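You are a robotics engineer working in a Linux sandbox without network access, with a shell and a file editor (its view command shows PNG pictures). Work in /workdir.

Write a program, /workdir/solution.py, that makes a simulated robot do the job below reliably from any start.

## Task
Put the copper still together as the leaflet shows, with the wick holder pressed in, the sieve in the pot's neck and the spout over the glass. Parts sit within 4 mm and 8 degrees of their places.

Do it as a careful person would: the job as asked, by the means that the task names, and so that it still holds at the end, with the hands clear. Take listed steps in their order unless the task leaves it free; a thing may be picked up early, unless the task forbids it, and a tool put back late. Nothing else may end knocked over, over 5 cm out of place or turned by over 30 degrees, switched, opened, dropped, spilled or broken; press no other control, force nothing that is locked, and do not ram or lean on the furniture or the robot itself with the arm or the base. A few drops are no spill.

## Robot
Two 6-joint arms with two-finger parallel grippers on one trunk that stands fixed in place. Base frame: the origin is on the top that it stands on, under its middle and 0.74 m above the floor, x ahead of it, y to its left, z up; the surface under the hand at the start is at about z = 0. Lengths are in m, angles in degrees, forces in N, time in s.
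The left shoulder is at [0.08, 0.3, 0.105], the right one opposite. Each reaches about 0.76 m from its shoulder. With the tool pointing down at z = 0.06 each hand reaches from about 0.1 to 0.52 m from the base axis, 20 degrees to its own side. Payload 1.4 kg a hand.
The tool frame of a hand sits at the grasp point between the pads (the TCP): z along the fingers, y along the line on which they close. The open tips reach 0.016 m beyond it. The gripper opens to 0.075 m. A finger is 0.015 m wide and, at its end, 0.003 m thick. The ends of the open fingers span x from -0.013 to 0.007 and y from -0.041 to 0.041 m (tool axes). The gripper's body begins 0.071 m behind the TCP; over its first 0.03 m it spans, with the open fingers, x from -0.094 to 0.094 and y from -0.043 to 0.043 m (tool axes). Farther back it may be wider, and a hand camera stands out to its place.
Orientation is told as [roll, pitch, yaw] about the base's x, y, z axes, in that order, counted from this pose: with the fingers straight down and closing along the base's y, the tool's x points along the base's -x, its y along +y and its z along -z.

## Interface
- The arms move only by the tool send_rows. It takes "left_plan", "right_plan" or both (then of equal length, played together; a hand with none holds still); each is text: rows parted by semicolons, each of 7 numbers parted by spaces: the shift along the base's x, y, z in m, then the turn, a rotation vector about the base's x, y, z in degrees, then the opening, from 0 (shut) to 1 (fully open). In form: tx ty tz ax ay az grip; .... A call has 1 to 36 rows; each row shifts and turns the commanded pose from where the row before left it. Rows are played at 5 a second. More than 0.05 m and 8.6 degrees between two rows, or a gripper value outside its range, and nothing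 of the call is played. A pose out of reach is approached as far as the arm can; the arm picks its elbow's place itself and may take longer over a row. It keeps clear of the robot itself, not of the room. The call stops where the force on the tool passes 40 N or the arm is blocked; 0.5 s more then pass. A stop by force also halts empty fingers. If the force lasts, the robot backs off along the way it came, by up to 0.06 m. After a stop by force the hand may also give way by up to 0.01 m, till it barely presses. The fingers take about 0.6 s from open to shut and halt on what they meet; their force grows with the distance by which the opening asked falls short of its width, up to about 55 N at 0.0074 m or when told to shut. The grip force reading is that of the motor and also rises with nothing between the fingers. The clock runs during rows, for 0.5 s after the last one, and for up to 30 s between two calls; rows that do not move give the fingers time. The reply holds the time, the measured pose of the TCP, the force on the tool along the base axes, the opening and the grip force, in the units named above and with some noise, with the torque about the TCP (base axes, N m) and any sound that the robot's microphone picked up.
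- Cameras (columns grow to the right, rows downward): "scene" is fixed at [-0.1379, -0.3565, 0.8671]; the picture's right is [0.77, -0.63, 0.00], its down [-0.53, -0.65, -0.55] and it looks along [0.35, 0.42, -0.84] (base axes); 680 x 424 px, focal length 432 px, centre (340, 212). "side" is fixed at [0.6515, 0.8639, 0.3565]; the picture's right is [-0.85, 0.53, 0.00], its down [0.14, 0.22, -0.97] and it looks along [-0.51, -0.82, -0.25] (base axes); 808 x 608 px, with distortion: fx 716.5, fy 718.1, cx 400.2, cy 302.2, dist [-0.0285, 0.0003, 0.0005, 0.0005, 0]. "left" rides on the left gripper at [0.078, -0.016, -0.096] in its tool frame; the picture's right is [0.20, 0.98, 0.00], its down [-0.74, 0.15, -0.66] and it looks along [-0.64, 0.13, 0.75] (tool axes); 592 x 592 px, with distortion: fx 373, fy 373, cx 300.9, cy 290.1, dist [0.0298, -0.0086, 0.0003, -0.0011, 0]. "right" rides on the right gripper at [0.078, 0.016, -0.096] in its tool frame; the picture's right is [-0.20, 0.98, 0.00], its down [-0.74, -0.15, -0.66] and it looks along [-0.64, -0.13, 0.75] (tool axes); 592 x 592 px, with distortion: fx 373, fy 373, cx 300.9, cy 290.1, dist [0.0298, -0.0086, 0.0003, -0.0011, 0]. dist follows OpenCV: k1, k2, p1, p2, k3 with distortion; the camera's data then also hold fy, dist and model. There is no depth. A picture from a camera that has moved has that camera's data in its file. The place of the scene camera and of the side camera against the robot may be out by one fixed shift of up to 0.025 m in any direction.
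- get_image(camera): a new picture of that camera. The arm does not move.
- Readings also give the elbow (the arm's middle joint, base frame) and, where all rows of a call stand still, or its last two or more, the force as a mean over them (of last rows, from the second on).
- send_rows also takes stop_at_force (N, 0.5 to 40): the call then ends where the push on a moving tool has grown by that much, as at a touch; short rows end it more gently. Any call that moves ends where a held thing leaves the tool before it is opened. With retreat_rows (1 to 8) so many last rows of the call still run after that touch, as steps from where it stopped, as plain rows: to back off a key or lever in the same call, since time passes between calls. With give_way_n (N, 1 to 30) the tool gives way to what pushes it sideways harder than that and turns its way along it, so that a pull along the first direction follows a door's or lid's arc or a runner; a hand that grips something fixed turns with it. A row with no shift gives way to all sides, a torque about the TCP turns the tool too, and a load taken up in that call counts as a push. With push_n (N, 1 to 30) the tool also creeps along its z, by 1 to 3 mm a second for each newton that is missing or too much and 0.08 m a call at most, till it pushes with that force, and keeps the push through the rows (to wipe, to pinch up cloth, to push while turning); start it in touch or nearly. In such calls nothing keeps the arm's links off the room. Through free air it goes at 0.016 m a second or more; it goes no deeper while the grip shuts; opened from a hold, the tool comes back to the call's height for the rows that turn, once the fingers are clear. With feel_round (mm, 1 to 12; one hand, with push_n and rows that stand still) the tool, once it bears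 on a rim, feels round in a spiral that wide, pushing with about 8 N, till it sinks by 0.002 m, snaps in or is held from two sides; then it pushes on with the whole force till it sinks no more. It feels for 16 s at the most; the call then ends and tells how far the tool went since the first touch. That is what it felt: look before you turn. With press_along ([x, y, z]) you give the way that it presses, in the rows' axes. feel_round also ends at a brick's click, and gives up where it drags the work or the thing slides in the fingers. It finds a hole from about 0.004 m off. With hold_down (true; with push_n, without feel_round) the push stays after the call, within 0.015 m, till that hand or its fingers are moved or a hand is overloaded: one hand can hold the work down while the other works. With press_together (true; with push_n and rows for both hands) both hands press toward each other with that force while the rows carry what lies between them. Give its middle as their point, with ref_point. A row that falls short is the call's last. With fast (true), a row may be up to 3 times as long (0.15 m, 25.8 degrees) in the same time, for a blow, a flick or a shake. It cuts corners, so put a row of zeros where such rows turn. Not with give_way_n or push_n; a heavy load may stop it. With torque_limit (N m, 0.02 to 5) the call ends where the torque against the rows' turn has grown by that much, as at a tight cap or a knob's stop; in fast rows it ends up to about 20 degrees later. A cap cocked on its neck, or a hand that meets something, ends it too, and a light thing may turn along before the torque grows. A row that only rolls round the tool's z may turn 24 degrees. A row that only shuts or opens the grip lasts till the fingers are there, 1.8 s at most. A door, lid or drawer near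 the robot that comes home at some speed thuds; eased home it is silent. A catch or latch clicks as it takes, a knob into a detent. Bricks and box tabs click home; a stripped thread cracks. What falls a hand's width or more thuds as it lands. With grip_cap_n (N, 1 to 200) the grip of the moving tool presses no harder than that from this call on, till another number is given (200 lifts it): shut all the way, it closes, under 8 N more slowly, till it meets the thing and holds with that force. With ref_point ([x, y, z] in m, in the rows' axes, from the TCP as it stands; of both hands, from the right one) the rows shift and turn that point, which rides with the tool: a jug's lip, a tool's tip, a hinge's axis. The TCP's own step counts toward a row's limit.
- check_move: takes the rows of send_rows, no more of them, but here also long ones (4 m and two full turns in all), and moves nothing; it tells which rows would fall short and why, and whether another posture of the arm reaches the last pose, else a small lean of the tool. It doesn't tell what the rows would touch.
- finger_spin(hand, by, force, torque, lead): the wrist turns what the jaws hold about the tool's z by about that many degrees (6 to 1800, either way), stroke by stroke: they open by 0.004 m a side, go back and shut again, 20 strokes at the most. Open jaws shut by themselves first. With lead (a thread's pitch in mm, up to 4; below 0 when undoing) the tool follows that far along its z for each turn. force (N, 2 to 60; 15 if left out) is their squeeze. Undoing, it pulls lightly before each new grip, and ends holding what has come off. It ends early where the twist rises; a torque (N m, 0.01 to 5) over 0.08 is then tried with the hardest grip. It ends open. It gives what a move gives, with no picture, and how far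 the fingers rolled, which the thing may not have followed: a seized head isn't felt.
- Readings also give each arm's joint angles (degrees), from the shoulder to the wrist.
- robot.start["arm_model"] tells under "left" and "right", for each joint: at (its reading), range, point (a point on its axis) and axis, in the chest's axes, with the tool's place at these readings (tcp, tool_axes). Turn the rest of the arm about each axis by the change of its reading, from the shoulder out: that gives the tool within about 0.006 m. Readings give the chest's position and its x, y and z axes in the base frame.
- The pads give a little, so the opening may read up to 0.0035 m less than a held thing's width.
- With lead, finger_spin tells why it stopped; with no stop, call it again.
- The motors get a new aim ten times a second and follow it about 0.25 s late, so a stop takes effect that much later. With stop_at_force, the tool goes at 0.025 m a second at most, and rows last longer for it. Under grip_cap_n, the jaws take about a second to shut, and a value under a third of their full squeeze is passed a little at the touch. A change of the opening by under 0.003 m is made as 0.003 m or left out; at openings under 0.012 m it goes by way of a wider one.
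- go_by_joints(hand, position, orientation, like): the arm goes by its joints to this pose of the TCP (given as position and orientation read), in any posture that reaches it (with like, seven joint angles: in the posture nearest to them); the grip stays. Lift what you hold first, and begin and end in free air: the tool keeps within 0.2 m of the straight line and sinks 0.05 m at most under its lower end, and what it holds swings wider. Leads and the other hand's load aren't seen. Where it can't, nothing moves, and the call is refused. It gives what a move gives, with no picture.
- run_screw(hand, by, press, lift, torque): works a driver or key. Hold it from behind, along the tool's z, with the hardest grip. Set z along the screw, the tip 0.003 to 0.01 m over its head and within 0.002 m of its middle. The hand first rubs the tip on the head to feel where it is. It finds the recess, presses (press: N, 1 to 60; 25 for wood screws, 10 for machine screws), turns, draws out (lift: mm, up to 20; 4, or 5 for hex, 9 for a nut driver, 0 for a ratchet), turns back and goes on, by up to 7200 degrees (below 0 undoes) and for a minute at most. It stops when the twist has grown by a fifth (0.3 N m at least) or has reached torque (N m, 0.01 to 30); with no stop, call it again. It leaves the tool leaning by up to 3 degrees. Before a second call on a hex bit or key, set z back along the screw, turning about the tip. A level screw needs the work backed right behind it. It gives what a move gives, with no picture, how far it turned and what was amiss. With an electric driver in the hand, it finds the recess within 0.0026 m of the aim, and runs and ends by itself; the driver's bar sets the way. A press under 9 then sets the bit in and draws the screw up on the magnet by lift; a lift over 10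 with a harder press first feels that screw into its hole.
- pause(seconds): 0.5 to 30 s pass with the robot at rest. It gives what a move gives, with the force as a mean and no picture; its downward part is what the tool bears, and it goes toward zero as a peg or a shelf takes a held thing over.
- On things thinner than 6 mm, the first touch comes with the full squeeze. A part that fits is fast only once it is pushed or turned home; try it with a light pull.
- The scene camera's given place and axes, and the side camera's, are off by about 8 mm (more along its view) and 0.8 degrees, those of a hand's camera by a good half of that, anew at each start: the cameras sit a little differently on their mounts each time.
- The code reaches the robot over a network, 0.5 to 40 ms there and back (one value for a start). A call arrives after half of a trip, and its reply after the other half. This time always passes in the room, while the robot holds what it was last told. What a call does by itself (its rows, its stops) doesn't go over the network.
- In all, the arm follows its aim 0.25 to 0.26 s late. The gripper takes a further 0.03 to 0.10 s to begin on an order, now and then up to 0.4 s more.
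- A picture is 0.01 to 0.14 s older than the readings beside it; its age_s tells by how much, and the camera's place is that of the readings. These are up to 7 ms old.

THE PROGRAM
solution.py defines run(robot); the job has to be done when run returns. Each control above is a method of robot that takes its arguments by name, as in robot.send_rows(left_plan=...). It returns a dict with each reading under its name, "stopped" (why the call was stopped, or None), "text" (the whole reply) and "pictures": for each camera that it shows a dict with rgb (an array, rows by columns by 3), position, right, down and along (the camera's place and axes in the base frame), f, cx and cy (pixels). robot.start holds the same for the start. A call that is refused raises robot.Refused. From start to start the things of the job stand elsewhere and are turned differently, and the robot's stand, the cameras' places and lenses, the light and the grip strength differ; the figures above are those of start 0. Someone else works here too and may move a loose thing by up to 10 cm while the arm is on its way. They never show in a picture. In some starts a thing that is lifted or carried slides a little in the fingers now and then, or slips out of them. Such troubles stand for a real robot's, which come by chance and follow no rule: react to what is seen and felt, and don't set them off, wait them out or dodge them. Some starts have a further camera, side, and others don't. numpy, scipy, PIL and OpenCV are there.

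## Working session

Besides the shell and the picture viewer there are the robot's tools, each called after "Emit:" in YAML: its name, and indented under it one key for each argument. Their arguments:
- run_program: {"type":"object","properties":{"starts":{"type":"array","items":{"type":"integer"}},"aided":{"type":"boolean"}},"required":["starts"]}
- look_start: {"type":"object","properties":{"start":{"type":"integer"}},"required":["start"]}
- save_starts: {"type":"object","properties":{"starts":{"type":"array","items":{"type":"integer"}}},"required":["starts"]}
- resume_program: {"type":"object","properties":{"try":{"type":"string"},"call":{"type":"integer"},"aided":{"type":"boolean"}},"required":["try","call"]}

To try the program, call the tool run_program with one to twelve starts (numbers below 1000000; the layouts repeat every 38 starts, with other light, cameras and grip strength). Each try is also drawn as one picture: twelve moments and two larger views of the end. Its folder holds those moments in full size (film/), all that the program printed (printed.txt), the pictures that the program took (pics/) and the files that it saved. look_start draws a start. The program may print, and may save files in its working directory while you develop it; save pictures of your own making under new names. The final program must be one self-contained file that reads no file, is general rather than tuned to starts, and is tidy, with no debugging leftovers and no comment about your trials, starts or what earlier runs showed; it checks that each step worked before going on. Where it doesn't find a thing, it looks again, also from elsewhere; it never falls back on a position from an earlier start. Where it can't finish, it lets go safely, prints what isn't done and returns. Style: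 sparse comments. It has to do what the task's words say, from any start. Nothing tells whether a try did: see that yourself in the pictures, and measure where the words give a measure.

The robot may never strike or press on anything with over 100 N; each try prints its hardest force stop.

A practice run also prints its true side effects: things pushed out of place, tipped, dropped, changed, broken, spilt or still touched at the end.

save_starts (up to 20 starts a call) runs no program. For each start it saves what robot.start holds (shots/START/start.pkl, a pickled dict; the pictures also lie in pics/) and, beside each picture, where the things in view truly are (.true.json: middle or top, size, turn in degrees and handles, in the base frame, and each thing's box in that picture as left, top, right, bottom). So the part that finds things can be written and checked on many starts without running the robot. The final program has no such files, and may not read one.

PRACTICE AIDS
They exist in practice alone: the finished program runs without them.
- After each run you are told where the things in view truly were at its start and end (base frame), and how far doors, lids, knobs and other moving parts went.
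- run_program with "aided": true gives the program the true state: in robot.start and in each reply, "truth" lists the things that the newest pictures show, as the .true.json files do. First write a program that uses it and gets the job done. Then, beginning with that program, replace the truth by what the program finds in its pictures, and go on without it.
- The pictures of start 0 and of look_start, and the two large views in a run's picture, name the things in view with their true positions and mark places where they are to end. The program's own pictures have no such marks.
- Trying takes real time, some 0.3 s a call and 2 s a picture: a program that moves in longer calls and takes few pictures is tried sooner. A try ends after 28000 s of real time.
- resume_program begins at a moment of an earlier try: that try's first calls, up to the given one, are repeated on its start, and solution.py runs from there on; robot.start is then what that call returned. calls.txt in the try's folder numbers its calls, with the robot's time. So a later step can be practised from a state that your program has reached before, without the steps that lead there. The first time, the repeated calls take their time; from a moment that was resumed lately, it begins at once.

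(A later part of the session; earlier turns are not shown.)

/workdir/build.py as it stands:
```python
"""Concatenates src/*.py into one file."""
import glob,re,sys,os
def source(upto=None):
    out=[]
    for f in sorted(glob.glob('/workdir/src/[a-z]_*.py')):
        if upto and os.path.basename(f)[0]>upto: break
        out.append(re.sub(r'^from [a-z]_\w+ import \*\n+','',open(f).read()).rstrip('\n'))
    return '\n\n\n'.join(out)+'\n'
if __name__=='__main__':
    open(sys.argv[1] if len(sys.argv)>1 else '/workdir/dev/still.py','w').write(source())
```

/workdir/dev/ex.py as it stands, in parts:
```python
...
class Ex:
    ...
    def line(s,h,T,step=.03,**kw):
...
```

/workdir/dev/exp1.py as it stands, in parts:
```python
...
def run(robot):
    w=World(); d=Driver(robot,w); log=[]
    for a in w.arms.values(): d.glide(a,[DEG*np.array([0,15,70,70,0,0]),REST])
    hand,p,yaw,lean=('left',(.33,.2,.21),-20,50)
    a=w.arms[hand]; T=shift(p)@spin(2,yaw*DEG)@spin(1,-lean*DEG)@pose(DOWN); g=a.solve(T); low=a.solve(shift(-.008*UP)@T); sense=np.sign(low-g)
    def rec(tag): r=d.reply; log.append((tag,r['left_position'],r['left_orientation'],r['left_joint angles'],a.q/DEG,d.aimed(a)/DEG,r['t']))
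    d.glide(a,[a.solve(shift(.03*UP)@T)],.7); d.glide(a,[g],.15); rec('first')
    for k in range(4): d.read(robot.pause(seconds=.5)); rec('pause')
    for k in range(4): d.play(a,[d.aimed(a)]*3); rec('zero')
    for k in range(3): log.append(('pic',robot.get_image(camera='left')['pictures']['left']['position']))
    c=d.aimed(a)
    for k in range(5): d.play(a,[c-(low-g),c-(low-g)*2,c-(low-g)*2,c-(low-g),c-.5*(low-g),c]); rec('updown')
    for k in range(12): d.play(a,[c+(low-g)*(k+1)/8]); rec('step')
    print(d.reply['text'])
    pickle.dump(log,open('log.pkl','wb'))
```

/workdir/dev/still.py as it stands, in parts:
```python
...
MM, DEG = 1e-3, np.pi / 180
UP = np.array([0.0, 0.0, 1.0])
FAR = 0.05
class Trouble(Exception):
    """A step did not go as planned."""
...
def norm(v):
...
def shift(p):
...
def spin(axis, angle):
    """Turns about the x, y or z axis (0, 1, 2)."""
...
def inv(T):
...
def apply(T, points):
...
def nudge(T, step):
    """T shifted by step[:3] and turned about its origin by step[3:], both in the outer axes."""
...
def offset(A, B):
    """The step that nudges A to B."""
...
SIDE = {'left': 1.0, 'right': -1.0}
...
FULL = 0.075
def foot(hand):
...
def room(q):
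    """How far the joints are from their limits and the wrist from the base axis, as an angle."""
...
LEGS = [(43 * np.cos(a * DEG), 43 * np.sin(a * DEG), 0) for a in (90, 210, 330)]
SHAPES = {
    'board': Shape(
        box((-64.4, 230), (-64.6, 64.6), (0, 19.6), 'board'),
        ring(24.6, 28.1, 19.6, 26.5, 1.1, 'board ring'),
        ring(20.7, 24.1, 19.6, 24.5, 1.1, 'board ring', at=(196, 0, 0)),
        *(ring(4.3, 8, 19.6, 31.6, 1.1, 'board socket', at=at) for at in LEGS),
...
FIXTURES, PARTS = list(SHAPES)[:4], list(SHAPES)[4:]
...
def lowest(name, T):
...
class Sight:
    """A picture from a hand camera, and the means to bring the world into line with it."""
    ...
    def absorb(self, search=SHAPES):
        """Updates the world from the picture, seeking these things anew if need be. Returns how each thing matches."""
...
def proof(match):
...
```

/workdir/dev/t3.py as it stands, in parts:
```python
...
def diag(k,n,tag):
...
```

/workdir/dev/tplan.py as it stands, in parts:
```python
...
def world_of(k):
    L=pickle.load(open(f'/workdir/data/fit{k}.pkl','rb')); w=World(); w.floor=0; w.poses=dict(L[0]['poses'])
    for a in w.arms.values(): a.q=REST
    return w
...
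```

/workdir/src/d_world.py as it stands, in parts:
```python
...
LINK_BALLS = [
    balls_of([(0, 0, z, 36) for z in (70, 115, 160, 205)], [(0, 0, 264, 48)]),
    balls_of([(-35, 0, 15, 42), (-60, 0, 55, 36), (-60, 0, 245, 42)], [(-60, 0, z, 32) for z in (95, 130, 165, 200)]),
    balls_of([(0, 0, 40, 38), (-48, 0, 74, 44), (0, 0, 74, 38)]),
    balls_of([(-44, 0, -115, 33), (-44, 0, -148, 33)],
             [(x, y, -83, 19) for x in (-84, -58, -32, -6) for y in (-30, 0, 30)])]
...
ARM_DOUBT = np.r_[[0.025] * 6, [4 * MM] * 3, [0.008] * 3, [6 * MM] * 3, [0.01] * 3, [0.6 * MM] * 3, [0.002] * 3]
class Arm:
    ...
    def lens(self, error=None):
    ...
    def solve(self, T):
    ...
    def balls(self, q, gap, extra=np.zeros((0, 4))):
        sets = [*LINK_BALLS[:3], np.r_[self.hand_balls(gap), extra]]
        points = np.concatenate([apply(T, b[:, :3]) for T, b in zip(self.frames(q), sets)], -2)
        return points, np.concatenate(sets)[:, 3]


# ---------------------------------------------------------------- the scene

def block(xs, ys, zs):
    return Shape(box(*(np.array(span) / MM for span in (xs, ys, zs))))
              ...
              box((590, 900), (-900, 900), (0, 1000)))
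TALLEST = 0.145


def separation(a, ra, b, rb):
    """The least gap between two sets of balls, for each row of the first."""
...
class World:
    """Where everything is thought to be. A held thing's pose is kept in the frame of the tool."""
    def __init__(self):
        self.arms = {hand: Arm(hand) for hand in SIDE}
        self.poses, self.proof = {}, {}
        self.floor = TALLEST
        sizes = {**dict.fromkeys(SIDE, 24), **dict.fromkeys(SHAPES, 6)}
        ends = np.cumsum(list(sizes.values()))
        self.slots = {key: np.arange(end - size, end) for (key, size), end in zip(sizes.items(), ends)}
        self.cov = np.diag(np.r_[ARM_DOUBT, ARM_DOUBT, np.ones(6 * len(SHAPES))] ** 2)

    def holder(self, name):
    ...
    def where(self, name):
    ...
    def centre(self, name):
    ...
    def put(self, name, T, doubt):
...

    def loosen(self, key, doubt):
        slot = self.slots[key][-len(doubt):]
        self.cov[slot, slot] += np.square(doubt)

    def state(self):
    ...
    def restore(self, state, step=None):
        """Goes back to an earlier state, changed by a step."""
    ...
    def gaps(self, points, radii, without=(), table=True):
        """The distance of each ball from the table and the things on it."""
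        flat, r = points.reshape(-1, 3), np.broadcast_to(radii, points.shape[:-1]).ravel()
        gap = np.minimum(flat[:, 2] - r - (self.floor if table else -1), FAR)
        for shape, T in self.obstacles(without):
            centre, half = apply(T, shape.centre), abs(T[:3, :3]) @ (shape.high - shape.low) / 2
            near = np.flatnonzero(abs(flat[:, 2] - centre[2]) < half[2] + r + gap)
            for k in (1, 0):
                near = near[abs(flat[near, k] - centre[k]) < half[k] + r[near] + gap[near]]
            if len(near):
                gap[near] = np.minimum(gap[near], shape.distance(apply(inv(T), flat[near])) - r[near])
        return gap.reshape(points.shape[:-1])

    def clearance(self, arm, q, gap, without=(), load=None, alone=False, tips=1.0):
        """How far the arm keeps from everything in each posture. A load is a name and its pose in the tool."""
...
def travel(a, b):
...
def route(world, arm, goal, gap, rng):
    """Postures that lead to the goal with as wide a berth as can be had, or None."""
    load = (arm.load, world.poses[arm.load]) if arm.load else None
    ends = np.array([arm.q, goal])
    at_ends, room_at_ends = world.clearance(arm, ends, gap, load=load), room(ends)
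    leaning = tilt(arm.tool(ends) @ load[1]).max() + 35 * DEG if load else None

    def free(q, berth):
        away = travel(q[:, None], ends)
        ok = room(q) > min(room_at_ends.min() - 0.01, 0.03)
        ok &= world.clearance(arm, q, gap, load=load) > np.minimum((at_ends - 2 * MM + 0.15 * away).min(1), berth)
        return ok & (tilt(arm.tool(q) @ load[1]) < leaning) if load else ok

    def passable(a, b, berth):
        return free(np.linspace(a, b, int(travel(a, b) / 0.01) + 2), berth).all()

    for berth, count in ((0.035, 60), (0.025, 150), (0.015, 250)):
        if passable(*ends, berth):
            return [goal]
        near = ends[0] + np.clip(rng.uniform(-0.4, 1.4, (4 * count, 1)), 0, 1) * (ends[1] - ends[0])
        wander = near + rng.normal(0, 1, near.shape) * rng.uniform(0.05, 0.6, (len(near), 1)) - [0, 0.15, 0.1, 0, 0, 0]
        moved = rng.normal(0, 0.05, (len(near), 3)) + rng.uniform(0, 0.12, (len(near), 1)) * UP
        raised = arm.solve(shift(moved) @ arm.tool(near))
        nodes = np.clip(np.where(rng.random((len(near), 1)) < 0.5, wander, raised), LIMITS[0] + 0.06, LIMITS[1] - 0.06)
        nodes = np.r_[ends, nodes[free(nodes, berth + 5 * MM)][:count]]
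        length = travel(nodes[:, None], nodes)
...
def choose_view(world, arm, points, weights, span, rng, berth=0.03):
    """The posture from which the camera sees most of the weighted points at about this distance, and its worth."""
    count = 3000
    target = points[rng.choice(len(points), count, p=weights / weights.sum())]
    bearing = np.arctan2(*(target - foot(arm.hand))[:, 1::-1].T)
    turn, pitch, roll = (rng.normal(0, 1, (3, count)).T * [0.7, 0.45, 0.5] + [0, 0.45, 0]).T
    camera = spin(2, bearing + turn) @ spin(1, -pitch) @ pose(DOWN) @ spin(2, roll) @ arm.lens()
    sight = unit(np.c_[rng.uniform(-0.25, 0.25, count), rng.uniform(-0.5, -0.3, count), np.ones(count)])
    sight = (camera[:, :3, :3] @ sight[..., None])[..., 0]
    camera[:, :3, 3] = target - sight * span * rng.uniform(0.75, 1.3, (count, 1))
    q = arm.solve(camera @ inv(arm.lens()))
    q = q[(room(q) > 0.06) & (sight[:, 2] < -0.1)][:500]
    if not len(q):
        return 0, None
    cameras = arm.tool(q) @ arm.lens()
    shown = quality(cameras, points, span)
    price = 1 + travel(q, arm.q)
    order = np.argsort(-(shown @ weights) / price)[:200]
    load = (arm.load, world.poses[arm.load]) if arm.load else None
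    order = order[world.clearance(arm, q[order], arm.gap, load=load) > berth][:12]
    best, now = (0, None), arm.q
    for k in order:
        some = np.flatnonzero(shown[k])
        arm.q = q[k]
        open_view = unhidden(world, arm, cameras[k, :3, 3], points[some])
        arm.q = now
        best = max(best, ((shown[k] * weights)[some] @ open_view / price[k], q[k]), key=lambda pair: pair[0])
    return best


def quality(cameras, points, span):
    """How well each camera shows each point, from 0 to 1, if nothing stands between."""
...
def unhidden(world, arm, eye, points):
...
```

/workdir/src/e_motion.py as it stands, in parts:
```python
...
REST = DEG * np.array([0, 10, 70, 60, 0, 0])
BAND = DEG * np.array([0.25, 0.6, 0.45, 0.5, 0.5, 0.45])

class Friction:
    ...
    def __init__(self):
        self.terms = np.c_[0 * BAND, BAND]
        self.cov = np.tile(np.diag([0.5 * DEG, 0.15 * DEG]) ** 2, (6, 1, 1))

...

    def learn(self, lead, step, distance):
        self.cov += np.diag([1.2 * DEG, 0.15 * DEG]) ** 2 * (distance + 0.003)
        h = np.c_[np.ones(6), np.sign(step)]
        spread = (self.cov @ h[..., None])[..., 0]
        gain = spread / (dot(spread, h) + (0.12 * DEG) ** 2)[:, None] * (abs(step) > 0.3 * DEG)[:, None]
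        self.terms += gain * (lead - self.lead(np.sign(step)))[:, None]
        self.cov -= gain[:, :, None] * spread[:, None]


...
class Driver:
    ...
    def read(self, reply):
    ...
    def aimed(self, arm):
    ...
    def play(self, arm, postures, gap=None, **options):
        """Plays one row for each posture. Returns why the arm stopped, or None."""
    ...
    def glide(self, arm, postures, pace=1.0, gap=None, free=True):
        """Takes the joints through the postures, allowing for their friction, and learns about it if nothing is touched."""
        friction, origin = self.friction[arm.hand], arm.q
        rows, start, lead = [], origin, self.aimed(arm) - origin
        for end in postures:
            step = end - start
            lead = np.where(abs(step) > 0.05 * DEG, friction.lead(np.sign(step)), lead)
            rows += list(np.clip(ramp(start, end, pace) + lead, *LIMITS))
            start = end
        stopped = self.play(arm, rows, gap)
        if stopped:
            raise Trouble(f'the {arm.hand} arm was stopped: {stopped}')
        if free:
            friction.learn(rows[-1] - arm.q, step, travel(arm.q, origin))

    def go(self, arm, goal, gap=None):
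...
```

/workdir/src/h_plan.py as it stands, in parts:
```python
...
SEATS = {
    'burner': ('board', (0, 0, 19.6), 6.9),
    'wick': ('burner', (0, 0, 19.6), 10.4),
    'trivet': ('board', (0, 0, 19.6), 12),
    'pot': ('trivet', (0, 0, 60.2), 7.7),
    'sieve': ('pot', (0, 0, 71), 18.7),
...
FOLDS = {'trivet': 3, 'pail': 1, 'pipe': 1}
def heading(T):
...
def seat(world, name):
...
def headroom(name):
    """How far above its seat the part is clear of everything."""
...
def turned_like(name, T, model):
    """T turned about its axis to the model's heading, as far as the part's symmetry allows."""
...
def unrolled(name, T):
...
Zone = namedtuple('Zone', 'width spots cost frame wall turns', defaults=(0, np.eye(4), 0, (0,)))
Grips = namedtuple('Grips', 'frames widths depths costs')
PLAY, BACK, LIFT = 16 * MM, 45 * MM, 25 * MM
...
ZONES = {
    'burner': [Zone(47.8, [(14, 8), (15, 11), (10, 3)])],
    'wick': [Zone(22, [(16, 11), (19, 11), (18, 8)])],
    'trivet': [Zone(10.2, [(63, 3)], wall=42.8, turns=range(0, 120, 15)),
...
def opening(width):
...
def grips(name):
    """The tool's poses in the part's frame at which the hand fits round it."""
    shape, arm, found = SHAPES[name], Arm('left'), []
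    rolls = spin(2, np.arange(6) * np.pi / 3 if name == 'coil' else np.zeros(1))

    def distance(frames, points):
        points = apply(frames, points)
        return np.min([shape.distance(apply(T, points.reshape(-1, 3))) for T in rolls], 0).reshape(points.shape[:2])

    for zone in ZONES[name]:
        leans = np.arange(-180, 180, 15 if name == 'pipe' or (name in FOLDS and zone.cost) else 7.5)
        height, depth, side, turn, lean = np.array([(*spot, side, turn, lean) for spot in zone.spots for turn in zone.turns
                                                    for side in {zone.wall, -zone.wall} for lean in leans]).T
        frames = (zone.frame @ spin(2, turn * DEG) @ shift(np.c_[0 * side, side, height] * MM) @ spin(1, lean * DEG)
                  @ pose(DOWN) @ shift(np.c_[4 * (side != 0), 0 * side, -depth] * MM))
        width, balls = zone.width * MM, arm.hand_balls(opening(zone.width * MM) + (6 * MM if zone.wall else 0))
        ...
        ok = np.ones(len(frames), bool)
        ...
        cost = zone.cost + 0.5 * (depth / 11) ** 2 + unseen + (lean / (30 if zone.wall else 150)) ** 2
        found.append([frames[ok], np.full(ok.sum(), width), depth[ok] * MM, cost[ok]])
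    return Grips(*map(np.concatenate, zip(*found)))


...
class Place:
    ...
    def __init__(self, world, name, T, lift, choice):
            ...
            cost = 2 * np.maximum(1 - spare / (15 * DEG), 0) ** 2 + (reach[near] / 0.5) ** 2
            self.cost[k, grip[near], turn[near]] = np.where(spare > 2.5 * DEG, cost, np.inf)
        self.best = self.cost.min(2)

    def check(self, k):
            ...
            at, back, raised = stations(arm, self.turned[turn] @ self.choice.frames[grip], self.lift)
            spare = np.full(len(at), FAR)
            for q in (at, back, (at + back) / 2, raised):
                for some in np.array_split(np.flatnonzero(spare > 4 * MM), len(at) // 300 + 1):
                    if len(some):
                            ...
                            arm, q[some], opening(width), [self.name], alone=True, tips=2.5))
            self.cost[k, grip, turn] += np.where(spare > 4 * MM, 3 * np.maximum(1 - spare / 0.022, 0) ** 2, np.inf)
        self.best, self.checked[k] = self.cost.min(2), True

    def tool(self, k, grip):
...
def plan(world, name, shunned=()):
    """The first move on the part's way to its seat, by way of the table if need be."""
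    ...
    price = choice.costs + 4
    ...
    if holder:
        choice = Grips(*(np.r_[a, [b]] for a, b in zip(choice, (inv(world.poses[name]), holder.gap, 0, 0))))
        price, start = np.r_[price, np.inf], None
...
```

```bash
cd /workdir; python3 - <<'E'
p='/workdir/src/e_motion.py'; s=open(p).read()
s=s.replace("np.diag([0.5 * DEG, 0.15 * DEG]) ** 2, (6, 1, 1))","np.diag([0.3 * DEG, 0.12 * DEG]) ** 2, (6, 1, 1))")
s=s.replace("self.cov += np.diag([1.2 * DEG, 0.15 * DEG]) ** 2 * (distance + 0.003)","self.cov += np.diag([0.5 * DEG, 0.06 * DEG]) ** 2 * (distance + 0.006)")
s=s.replace("(0.12 * DEG) ** 2)[:, None] * (abs(step) > 0.3 * DEG)[:, None]","(0.25 * DEG) ** 2)[:, None] * (abs(step) > STILL)[:, None]")
s=s.replace("abs(step) > 0.05 * DEG","abs(step) > STILL")
s=s.replace("BAND = DEG * np.array([0.25, 0.6, 0.45, 0.5, 0.5, 0.45])","BAND, STILL = DEG * np.array([0.25, 0.55, 0.5, 0.5, 0.45, 0.4]), 0.08 * DEG")
s=s.replace('''    def learn(self, lead''','''    def reload(self, sag=None):
        """A load was taken up, or put down again."""
        self.cov[1:5, 0, 0] += (0.5 * DEG) ** 2
        if sag is not None:
            self.terms[:, 0] = sag

    def learn(self, lead''')
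s+='''
    def reach(self, arm, T, pace=0.3, gap=None, free=True):
        """Moves the tool in a straight line."""
        step = offset(arm.tool(), T)
        postures = arm.solve(nudge(arm.tool(), np.linspace(0, 1, int(norm(step[:3]) / 0.05) + 2)[1:, None] * step))
        if room(postures).min() < -DEG:
            raise Trouble(f"the place is out of the {arm.hand} arm's reach")
        self.glide(arm, postures, pace, gap, free)

    def settle(self, arm, T, points, tolerance):
        """Brings these points of the tool close to where T has them."""
        for k in range(7):
            self.reach(arm, T, 0.12)
            if norm((apply(arm.tool(), points) - apply(T, points)) * [1, 1, 0.6]).max() < tolerance * (1 + k / 8):
                return

    def grip(self, arm, gap, **options):
        stopped = self.play(arm, [self.aimed(arm)] * 3, gap, **options)
        if stopped:
            raise Trouble(f'the {arm.hand} hand was stopped: {stopped}')
'''
open(p,'w').write(s)

p='/workdir/src/d_world.py'; s=open(p).read()
s=s.replace("        self.floor = TALLEST\n","")
s=s.replace("gap = np.minimum(flat[:, 2] - r - (self.floor if table else -1), FAR)","gap = np.minimum(flat[:, 2] - r + (0 if table else 1), FAR)")
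s=s.replace("TALLEST = 0.145\n","")
s=s.replace('''    def loosen(self, key, doubt):''','''    def forget(self, name):
        self.last_seen[name] = self.centre(name)
        del self.poses[name], self.proof[name]
        for arm in self.arms.values():
            arm.load = None if arm.load == name else arm.load

    def assume(self, name, T, doubt):
        """Takes it as a measurement that the thing stands at T."""
        slot = self.slots[name]
        gain = self.cov[:, slot] @ np.linalg.inv(self.cov[np.ix_(slot, slot)] + np.diag(np.square(doubt)))
        self.restore(self.state(), gain @ offset(self.poses[name], T))
        self.cov = self.cov - gain @ self.cov[slot]

    def cruise(self):
        """The height above which no loose or unknown thing can be in the way."""
        return 0.11 if {*FIXTURES, 'pipe'} <= set(self.poses) else 0.165

    def loosen(self, key, doubt):''')
s=s.replace("self.poses, self.proof = {}, {}","self.poses, self.proof, self.last_seen = {}, {}, {}")
s=s.replace('''        return points, np.concatenate(sets)[:, 3]
''','''        return points, np.concatenate(sets)[:, 3]

    def height(self, q):
        points, radii = self.balls(q, self.gap)
        return (points[..., 2] - radii)[..., len(LINK_BALLS[0]):].min(-1)
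''')
s=s.replace('''    def free(q, berth):
        away = travel(q[:, None], ends)
        ok = room(q) > min(room_at_ends.min() - 0.01, 0.03)
''','''    def free(q, berth):
        away = travel(q[:, None], ends)
        ok = room(q) > min(room_at_ends.min() - 0.01, 0.03)
        ok &= arm.height(q) > np.minimum((low_at_ends - 5 * MM + 0.3 * away).min(1), cruise)
''')
s=s.replace('''    at_ends, room_at_ends = world.clearance(arm, ends, gap, load=load), room(ends)
''','''    at_ends, room_at_ends, low_at_ends = world.clearance(arm, ends, gap, load=load), room(ends), arm.height(ends)
''')
s=s.replace('''    for berth, count in ((0.035, 60), (0.025, 150), (0.015, 250)):
''','''    for berth, count in ((0.035, 60), (0.025, 150), (0.015, 250), (0.008, 300)):
        cruise = 0 if len(world.poses) == len(SHAPES) and (load or berth < 0.02) else world.cruise()
''')
s=s.replace('''    q = q[(room(q) > 0.06) & (sight[:, 2] < -0.1)][:500]
''','''    q = q[(room(q) > 0.06) & (sight[:, 2] < -0.1)][:900]
    q = q[arm.height(q) > world.cruise() + 5 * MM][:500]
''')
open(p,'w').write(s)

p='/workdir/src/h_plan.py'; s=open(p).read()
s=s.replace("Grips = namedtuple('Grips', 'frames widths depths costs')","Grips = namedtuple('Grips', 'frames widths depths costs grace')")
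s=s.replace("depth[ok] * MM, cost[ok]])","depth[ok] * MM, cost[ok], np.zeros(ok.sum())])")
s=s.replace("holder.gap, 0, 0))))","holder.gap, 0, 0, 1))))")
s=s.replace("np.where(spare > 2.5 * DEG, cost, np.inf)","np.where(spare > (3 - 2 * choice.grace[grip[near]]) * DEG, cost, np.inf)")
s=s.replace('''            spare = np.full(len(at), FAR)
''','''            spare, least = np.full(len(at), FAR), (4 - 8 * self.choice.grace[grip]) * MM
''')
s=s.replace("np.flatnonzero(spare > 4 * MM)","np.flatnonzero(spare > least)").replace("np.where(spare > 4 * MM, 3 *","np.where(spare > least, 3 *")
s=s.replace("'burner': [Zone(47.8, [(14, 8), (15, 11), (10, 3)])],","'burner': [Zone(47.8, [(14, 8), (15, 11), (17, 11), (10, 3)])],")
s=s.replace("'wick': [Zone(22, [(16, 11), (19, 11), (18, 8)])],","'wick': [Zone(22, [(16, 11), (19, 11), (18, 8)]), Zone(28, [(0, 12)], 2, shift([0, 0, 0.014]) @ spin(0, np.pi / 2))],")
open(p,'w').write(s)
E
cat > src/i_job.py <<'E'
from h_plan import *


# ---------------------------------------------------------------- the job

PARKS = DEG * np.array([[turn, -20, 75, 65, 0, 0] for turn in (-70, -35, 0, 35, 70)])
IN_HAND = np.r_[[1.5 * MM] * 3, [2 * DEG] * 3]
LET_GO = np.r_[[1.5 * MM] * 2, 3 * MM, [2.5 * DEG] * 3]
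FEET = {'trivet': LEGS, 'pail': [(0, 0, 0), (25, 0, 0)], 'pipe': [(0, 0, 81), (130, 0, 0)]}
PROBES = MM * np.array([(0, 0, 0), (0, 0, 0), (0, 0, 0), (1.3, 0, 0), (-0.7, 1.1, 0), (-0.7, -1.1, 0), (0, 0, 0)])


def feet(name):
    return np.array(FEET.get(name, [(0, 0, 0)])) * MM


def table_cells():
    cells = np.mgrid[-0.14:0.67:0.04, -0.78:0.79:0.04].reshape(2, -1).T
    cells = cells[np.min([norm(cells - foot(hand)[:2]) for hand in SIDE], 0) < 0.62]
    return np.c_[cells, np.full(len(cells), 0.02)]


class Job(Driver):
    def __init__(self, robot):
        super().__init__(robot, World())
        self.done, self.shunned, self.unloaded = [], {name: [] for name in PARTS}, {}

    # ------------------------------------------------------------ looking

    def look(self, arm):
        """Takes a picture in, and forgets the things that are not where they were."""
        world = self.world
        shot = self.robot.get_image(camera=arm.hand)['pictures'][arm.hand]
        sure = [name for name in FIXTURES if world.proof.get(name, 0) > 0.75]
        matches = Sight(world, arm, shot).absorb([name for name in SHAPES if name not in self.done + sure])
        for name, match in matches.items():
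            if match.area > 150 and match.score < 0.15 and name not in sure and not world.holder(name):
                world.forget(name)
                self.done = [other for other in self.done if other != name]
        return matches

    def view(self, points, weights, span, arms=None):
        """Looks at the points with the free arm that can do it best. Returns that arm, or None."""
        world = self.world
        arms = arms or [arm for arm in world.arms.values() if not arm.load]
        options = [(*choose_view(world, arm, points, weights, span, self.rng), arm) for arm in arms]
        worth, q, arm = max(options, key=lambda option: option[0])
        try:
            if worth > 0:
                self.go(arm, q, FULL)
                self.look(arm)
                return arm
        except Trouble as trouble:
            print(trouble)
        return None

    def inspect(self, name, span=0.2):
        points = apply(self.world.where(name), SHAPES[name].balls[::7, :3])
        for stretch in (1, 1.3, 1.8):
            if self.view(points, np.ones(len(points)), stretch * max(span, 1.8 * SHAPES[name].radius)):
                return

    def find(self, names):
        """Looks over the table, first where they were last seen, till these things are known."""
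        world, cells = self.world, table_cells()
        for span in (0.36, 0.28, 0.22):
            unseen = np.ones(len(cells))
            for _ in range(22):
                for name in names:
                    for _ in range(2):
                        if world.proof.get(name, 1) < 0.55 and world.cruise() < 0.12:
                            self.inspect(name)
                missing = [name for name in names if name not in world.poses]
                if not missing:
                    return
                likely = sum(0.02 + np.exp(-(norm(cells - world.last_seen[name]) / 0.17) ** 2) if name in world.last_seen
                             else np.ones(len(cells)) for name in missing)
                open_table = world.gaps(cells, 0, table=False) > -5 * MM
                arm = self.view(cells, unseen * likely * open_table + 1e-9, span)
                if arm:
                    camera = arm.tool() @ arm.lens()
                    unseen *= 1 - 0.9 * quality(camera, cells, span) * unhidden(world, arm, camera[:3, 3], cells)
        raise Trouble(f'cannot find the {" and the ".join(missing)}')

    def watch(self, arm, doubt=0.25 * IN_HAND):
        """Looks at how the load lies in the hand."""
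        name = arm.load
        for scale in (1, 8):
            self.world.loosen(name, np.minimum(scale * doubt, 4 * IN_HAND))
            match = self.look(arm).get(name)
            if match and match.score > 0.7:
                return
        if not match or match.score < 0.4:
            self.world.forget(name)
            self.friction[arm.hand].reload(self.unloaded[arm.hand])
            raise Trouble(f'the {name} is not in the hand')

    # ------------------------------------------------------------ single moves

    def make_way(self, arm, postures):
        """Parks the other arm clear of these postures."""
        other = self.world.other(arm)
        points, radii = arm.balls(postures, FULL)
        spots, sizes = other.balls(PARKS, FULL)
        worth = np.minimum([separation(points, radii, spot, sizes).min() for spot in spots], 0.12)
        worth += self.world.clearance(other, PARKS, FULL, alone=True) - 0.03 * travel(PARKS, other.q)
        if travel(PARKS[worth.argmax()], other.q) > 0.02:
            self.go(other, PARKS[worth.argmax()])

    def withdraw(self, arm, gap):
        self.grip(arm, gap)
        self.reach(arm, arm.tool() @ shift(-BACK * UP), 0.25)

    def pick(self, name, move):
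        """Takes the part up, unless it turns out to lie elsewhere."""
        world, arm, planned = self.world, move.arm, self.world.where(name)
        grip = inv(planned) @ move.take

        def target(back):
            if name not in world.poses:
                raise Trouble(f'the {name} has gone')
            T = world.where(name)
            T = T @ spin(2, heading(inv(T) @ planned)) if name not in FOLDS else T
            if norm(offset(move.take, T @ grip) / [1, 1, 1, 40, 40, 40]) > 6 * MM:
                raise Trouble(f'the {name} lies elsewhere')
            return T @ grip @ shift(-back * UP)

        q = arm.solve(move.take @ shift(-np.array([0.12, 0.095, 0.07, BACK])[:, None] * UP))
        self.make_way(arm, q)
        for outlook in q[:3][(room(q[:3]) > 2 * DEG) & (world.clearance(arm, q[:3], FULL) > 0.015)][:1]:
            self.go(arm, outlook, FULL)
            self.look(arm)
        self.go(arm, arm.solve(target(BACK)), opening(move.width))
        self.look(arm)
        self.settle(arm, target(BACK - 5 * MM), np.zeros((1, 3)), 1.5 * MM)
        try:
            self.reach(arm, target(6 * MM), 0.2)
            self.look(arm)
            self.settle(arm, target(0), [move.depth * UP], 0.9 * MM)
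            self.grip(arm, 0, grip_cap_n=30 if name == 'glass' else 200)
            if abs(arm.gap + MM - move.width) > (8 if name == 'wick' else 5) * MM:
                self.shunned[name].append(inv(unrolled(name, planned)) @ move.take)
                raise Trouble(f'the fingers missed the {name}')
        except Trouble:
            self.withdraw(arm, opening(move.width))
            raise
        world.put(name, inv(arm.tool()) @ world.where(name), IN_HAND)
        arm.load, self.unloaded[arm.hand] = name, self.friction[arm.hand].terms[:, 0].copy()
        self.friction[arm.hand].reload()
        self.reach(arm, shift(LIFT * UP) @ arm.tool(), 0.15)
        self.watch(arm)

    def release(self, arm, width):
        world, name = self.world, arm.load
        T, arm.load = world.where(name), None
        world.put(name, T, LET_GO)
        world.proof[name] = 0.6
        self.friction[arm.hand].reload(self.unloaded[arm.hand])
        self.withdraw(arm, opening(width))
        return self.look(arm).get(name)

    def lay(self, name, move):
        """Puts the part down on the table."""
        world, arm = self.world, move.arm

        def target(height):
            return shift((height - lowest(name, move.leave @ world.poses[name])) * UP) @ move.leave

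        self.make_way(arm, arm.solve(target(LIFT)[None]))
        self.go(arm, arm.solve(target(LIFT)))
        self.watch(arm)
        self.reach(arm, target(4 * MM), 0.2)
        self.reach(arm, target(-MM), 0.06, free=False)
        self.release(arm, move.width)

    def insert(self, name, move):
        """Lets the part down into its seat."""
        world, arm, depth = self.world, move.arm, SEATS[name][2] * MM

        def target(height, aside=np.zeros(3)):
            T = turned_like(name, seat(world, name), move.leave @ world.poses[name])
            return shift(height * UP + aside) @ T @ inv(world.poses[name])

        def hover(height, aside=np.zeros(3)):
            self.settle(arm, target(height, aside), apply(world.poses[name], feet(name)), 0.65 * MM)

        def height():
            return (apply(world.where(name), feet(name)) - apply(seat(world, name), feet(name)))[:, 2].max()

        self.make_way(arm, arm.solve(target(headroom(name))[None]))
        self.go(arm, arm.solve(target(headroom(name) + 0.015)))
        self.watch(arm)
        if headroom(name) > depth:
            hover(headroom(name) + 4 * MM)
            self.watch(arm)
        for aside in PROBES:
            self.reach(arm, target(depth + 4 * MM), 0.15)
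            self.watch(arm)
            hover(depth + 1.5 * MM, aside)
            self.reach(arm, target(max(depth - 7 * MM, -2 * MM), aside), 0.04, free=False)
            world.loosen(arm.hand, ARM_DOUBT[18:])
            self.watch(arm, 0.5 * IN_HAND)
            if height() < max(depth - 4 * MM, 1.5 * MM):
                break
        else:
            self.reach(arm, target(headroom(name) + 0.015), 0.15)
            raise Trouble(f'the {name} does not go in')
        for lower in (2 * MM, 6 * MM):
            if height() > MM:
                self.reach(arm, shift(-(height() + lower) * UP) @ arm.tool(), 0.08, free=False)
        self.release(arm, move.width)

    def seated(self, name):
        world = self.world
        if name not in world.poses or world.holder(name):
            return False
        T = turned_like(name, seat(world, name), world.where(name))
        step = offset(T, world.where(name))
        miss = apply(world.where(name), feet(name)) - apply(T, feet(name))
        return norm(miss).max() < 2.5 * MM and norm(step[3:]) < 5 * DEG

    def advance(self, name):
        """Takes one step with the part."""
        world = self.world
        self.find([name, *FIXTURES])
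        if self.seated(name):
            T = turned_like(name, seat(world, name), world.where(name))
            world.assume(name, T, [MM, MM, 0.5 * MM, 0.03, 0.03, 1] if name == 'coil' else [MM, MM, 0.3 * MM, 0.005, 0.005, 1])
            self.done.append(name)
            return
        move = plan(world, name, self.shunned[name])[0]
        if not world.holder(name):
            self.pick(name, move)
        elif move.lay_by:
            self.lay(name, move)
        else:
            self.insert(name, move)

    def assemble(self):
        for arm in self.world.arms.values():
            self.glide(arm, [DEG * np.array([0, 15, 70, 70, 0, 0]), REST])
        self.find(list(SHAPES))
        steps = dict.fromkeys(PARTS, 0)
        while todo := [name for name in PARTS if name not in self.done]:
            name = todo[0]
            steps[name] += 1
            if steps[name] > 14:
                raise Trouble(f'gave up on the {name}')
            try:
                self.advance(name)
            except Trouble as trouble:
                print(trouble)


def run(robot):
    job = Job(robot)
    try:
        job.assemble()
    except Trouble as trouble:
        print(trouble)
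    print('not done:', [name for name in PARTS if name not in job.done])
E
python3 build.py; cat tmp/train2.log; cd dev; sed -i 's/; w.floor=0//' tplan.py; python3 tplan.py 40 42 45 39
```

```text
1498 pictures 163466 weights
500 0.06 0.9870
1000 0.11 0.9685
1500 0.17 0.9437
2000 0.23 0.9163
2500 0.28 0.9101
3000 0.34 0.8913
{'burner': 192, 'wick': 192, 'trivet': 276, 'pot': 57, 'sieve': 140, 'column': 144, 'dome': 83, 'glass': 144, 'pail': 288, 'coil': 41, 'pipe': 290, 'thermometer': 144} 0.49359560012817383
2 burner:FAIL wick:FAIL triv:l-7/5 pot:l-37/11* siev:l-8/14* colu:l-0/14* dome:l-38/13* glas:l-0/5 pail:FAIL coil:r-98/10 pipe:r-58/6 ther:r-52/14* 10s
4 burn:l0/6 wick:FAIL triv:l-7/5 pot:l-23/5 siev:l-30/6 colu:l-30/5 dome:l-60/5 glas:r-0/5 pail:r-22/5 coil:r-82/8 pipe:r-52/5 ther:l-45/6 2s
7 burn:l0/5 wick:FAIL triv:l-7/4 pot:l-22/5 siev:l-30/6 colu:l-30/5 dome:l-60/5 glas:r-15/6 pail:l-23/6 coil:r-82/7 pipe:r-67/6 thermometer:FAIL 3s
1 burn:l0/5 wick:r53/8 triv:l-23/6 pot:l-23/5 siev:l-30/6 colu:l-30/5 dome:r-60/6 glas:r23/5 pail:r-23/6 coil:l-97/11 pipe:r-67/6 ther:l-45/7 1s
```

```bash
cd /workdir; ls; tail -5 tmp/train2.log; ls -la data | head -20; wc -l src/*.py
```

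```text
build.py
data
dev
pics
runs
shots
solution.py
src
start0
tmp
1500 0.17 0.9437
2000 0.23 0.9163
2500 0.28 0.9101
3000 0.34 0.8913
3500 0.40 0.8535
total 253612
drwxr-xr-x  2 agent agent      4096 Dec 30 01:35 .
drwxr-xr-x 10 agent agent      4096 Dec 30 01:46 ..
-rw-r--r--  1 agent agent  13716479 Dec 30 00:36 boot.pkl
-rw-r--r--  1 agent agent    245293 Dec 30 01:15 fit38.pkl
-rw-r--r--  1 agent agent    246875 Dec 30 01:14 fit39.pkl
-rw-r--r--  1 agent agent    251207 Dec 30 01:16 fit40.pkl
-rw-r--r--  1 agent agent    254464 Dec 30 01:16 fit41.pkl
-rw-r--r--  1 agent agent    252710 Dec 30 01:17 fit42.pkl
-rw-r--r--  1 agent agent    230561 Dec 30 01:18 fit43.pkl
-rw-r--r--  1 agent agent    241543 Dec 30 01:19 fit44.pkl
-rw-r--r--  1 agent agent    258399 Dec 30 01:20 fit45.pkl
-rw-r--r--  1 agent agent    235047 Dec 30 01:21 fit46.pkl
-rw-r--r--  1 agent agent    254014 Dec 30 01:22 fit47.pkl
-rw-r--r--  1 agent agent    238321 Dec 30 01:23 fit48.pkl
-rw-r--r--  1 agent agent    255130 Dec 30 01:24 fit49.pkl
-rw-r--r--  1 agent agent    242520 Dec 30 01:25 fit50.pkl
-rw-r--r--  1 agent agent    246735 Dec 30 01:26 fit51.pkl
-rw-r--r--  1 agent agent    239090 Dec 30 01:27 fit52.pkl
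-rw-r--r--  1 agent agent    247156 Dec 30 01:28 fit53.pkl
  139 src/a_kin.py
  218 src/b_geom.py
   97 src/c_models.py
  328 src/d_world.py
  120 src/e_motion.py
   61 src/f_net.py
  422 src/g_sight.py
  252 src/h_plan.py
  261 src/i_job.py
 1898 total
```

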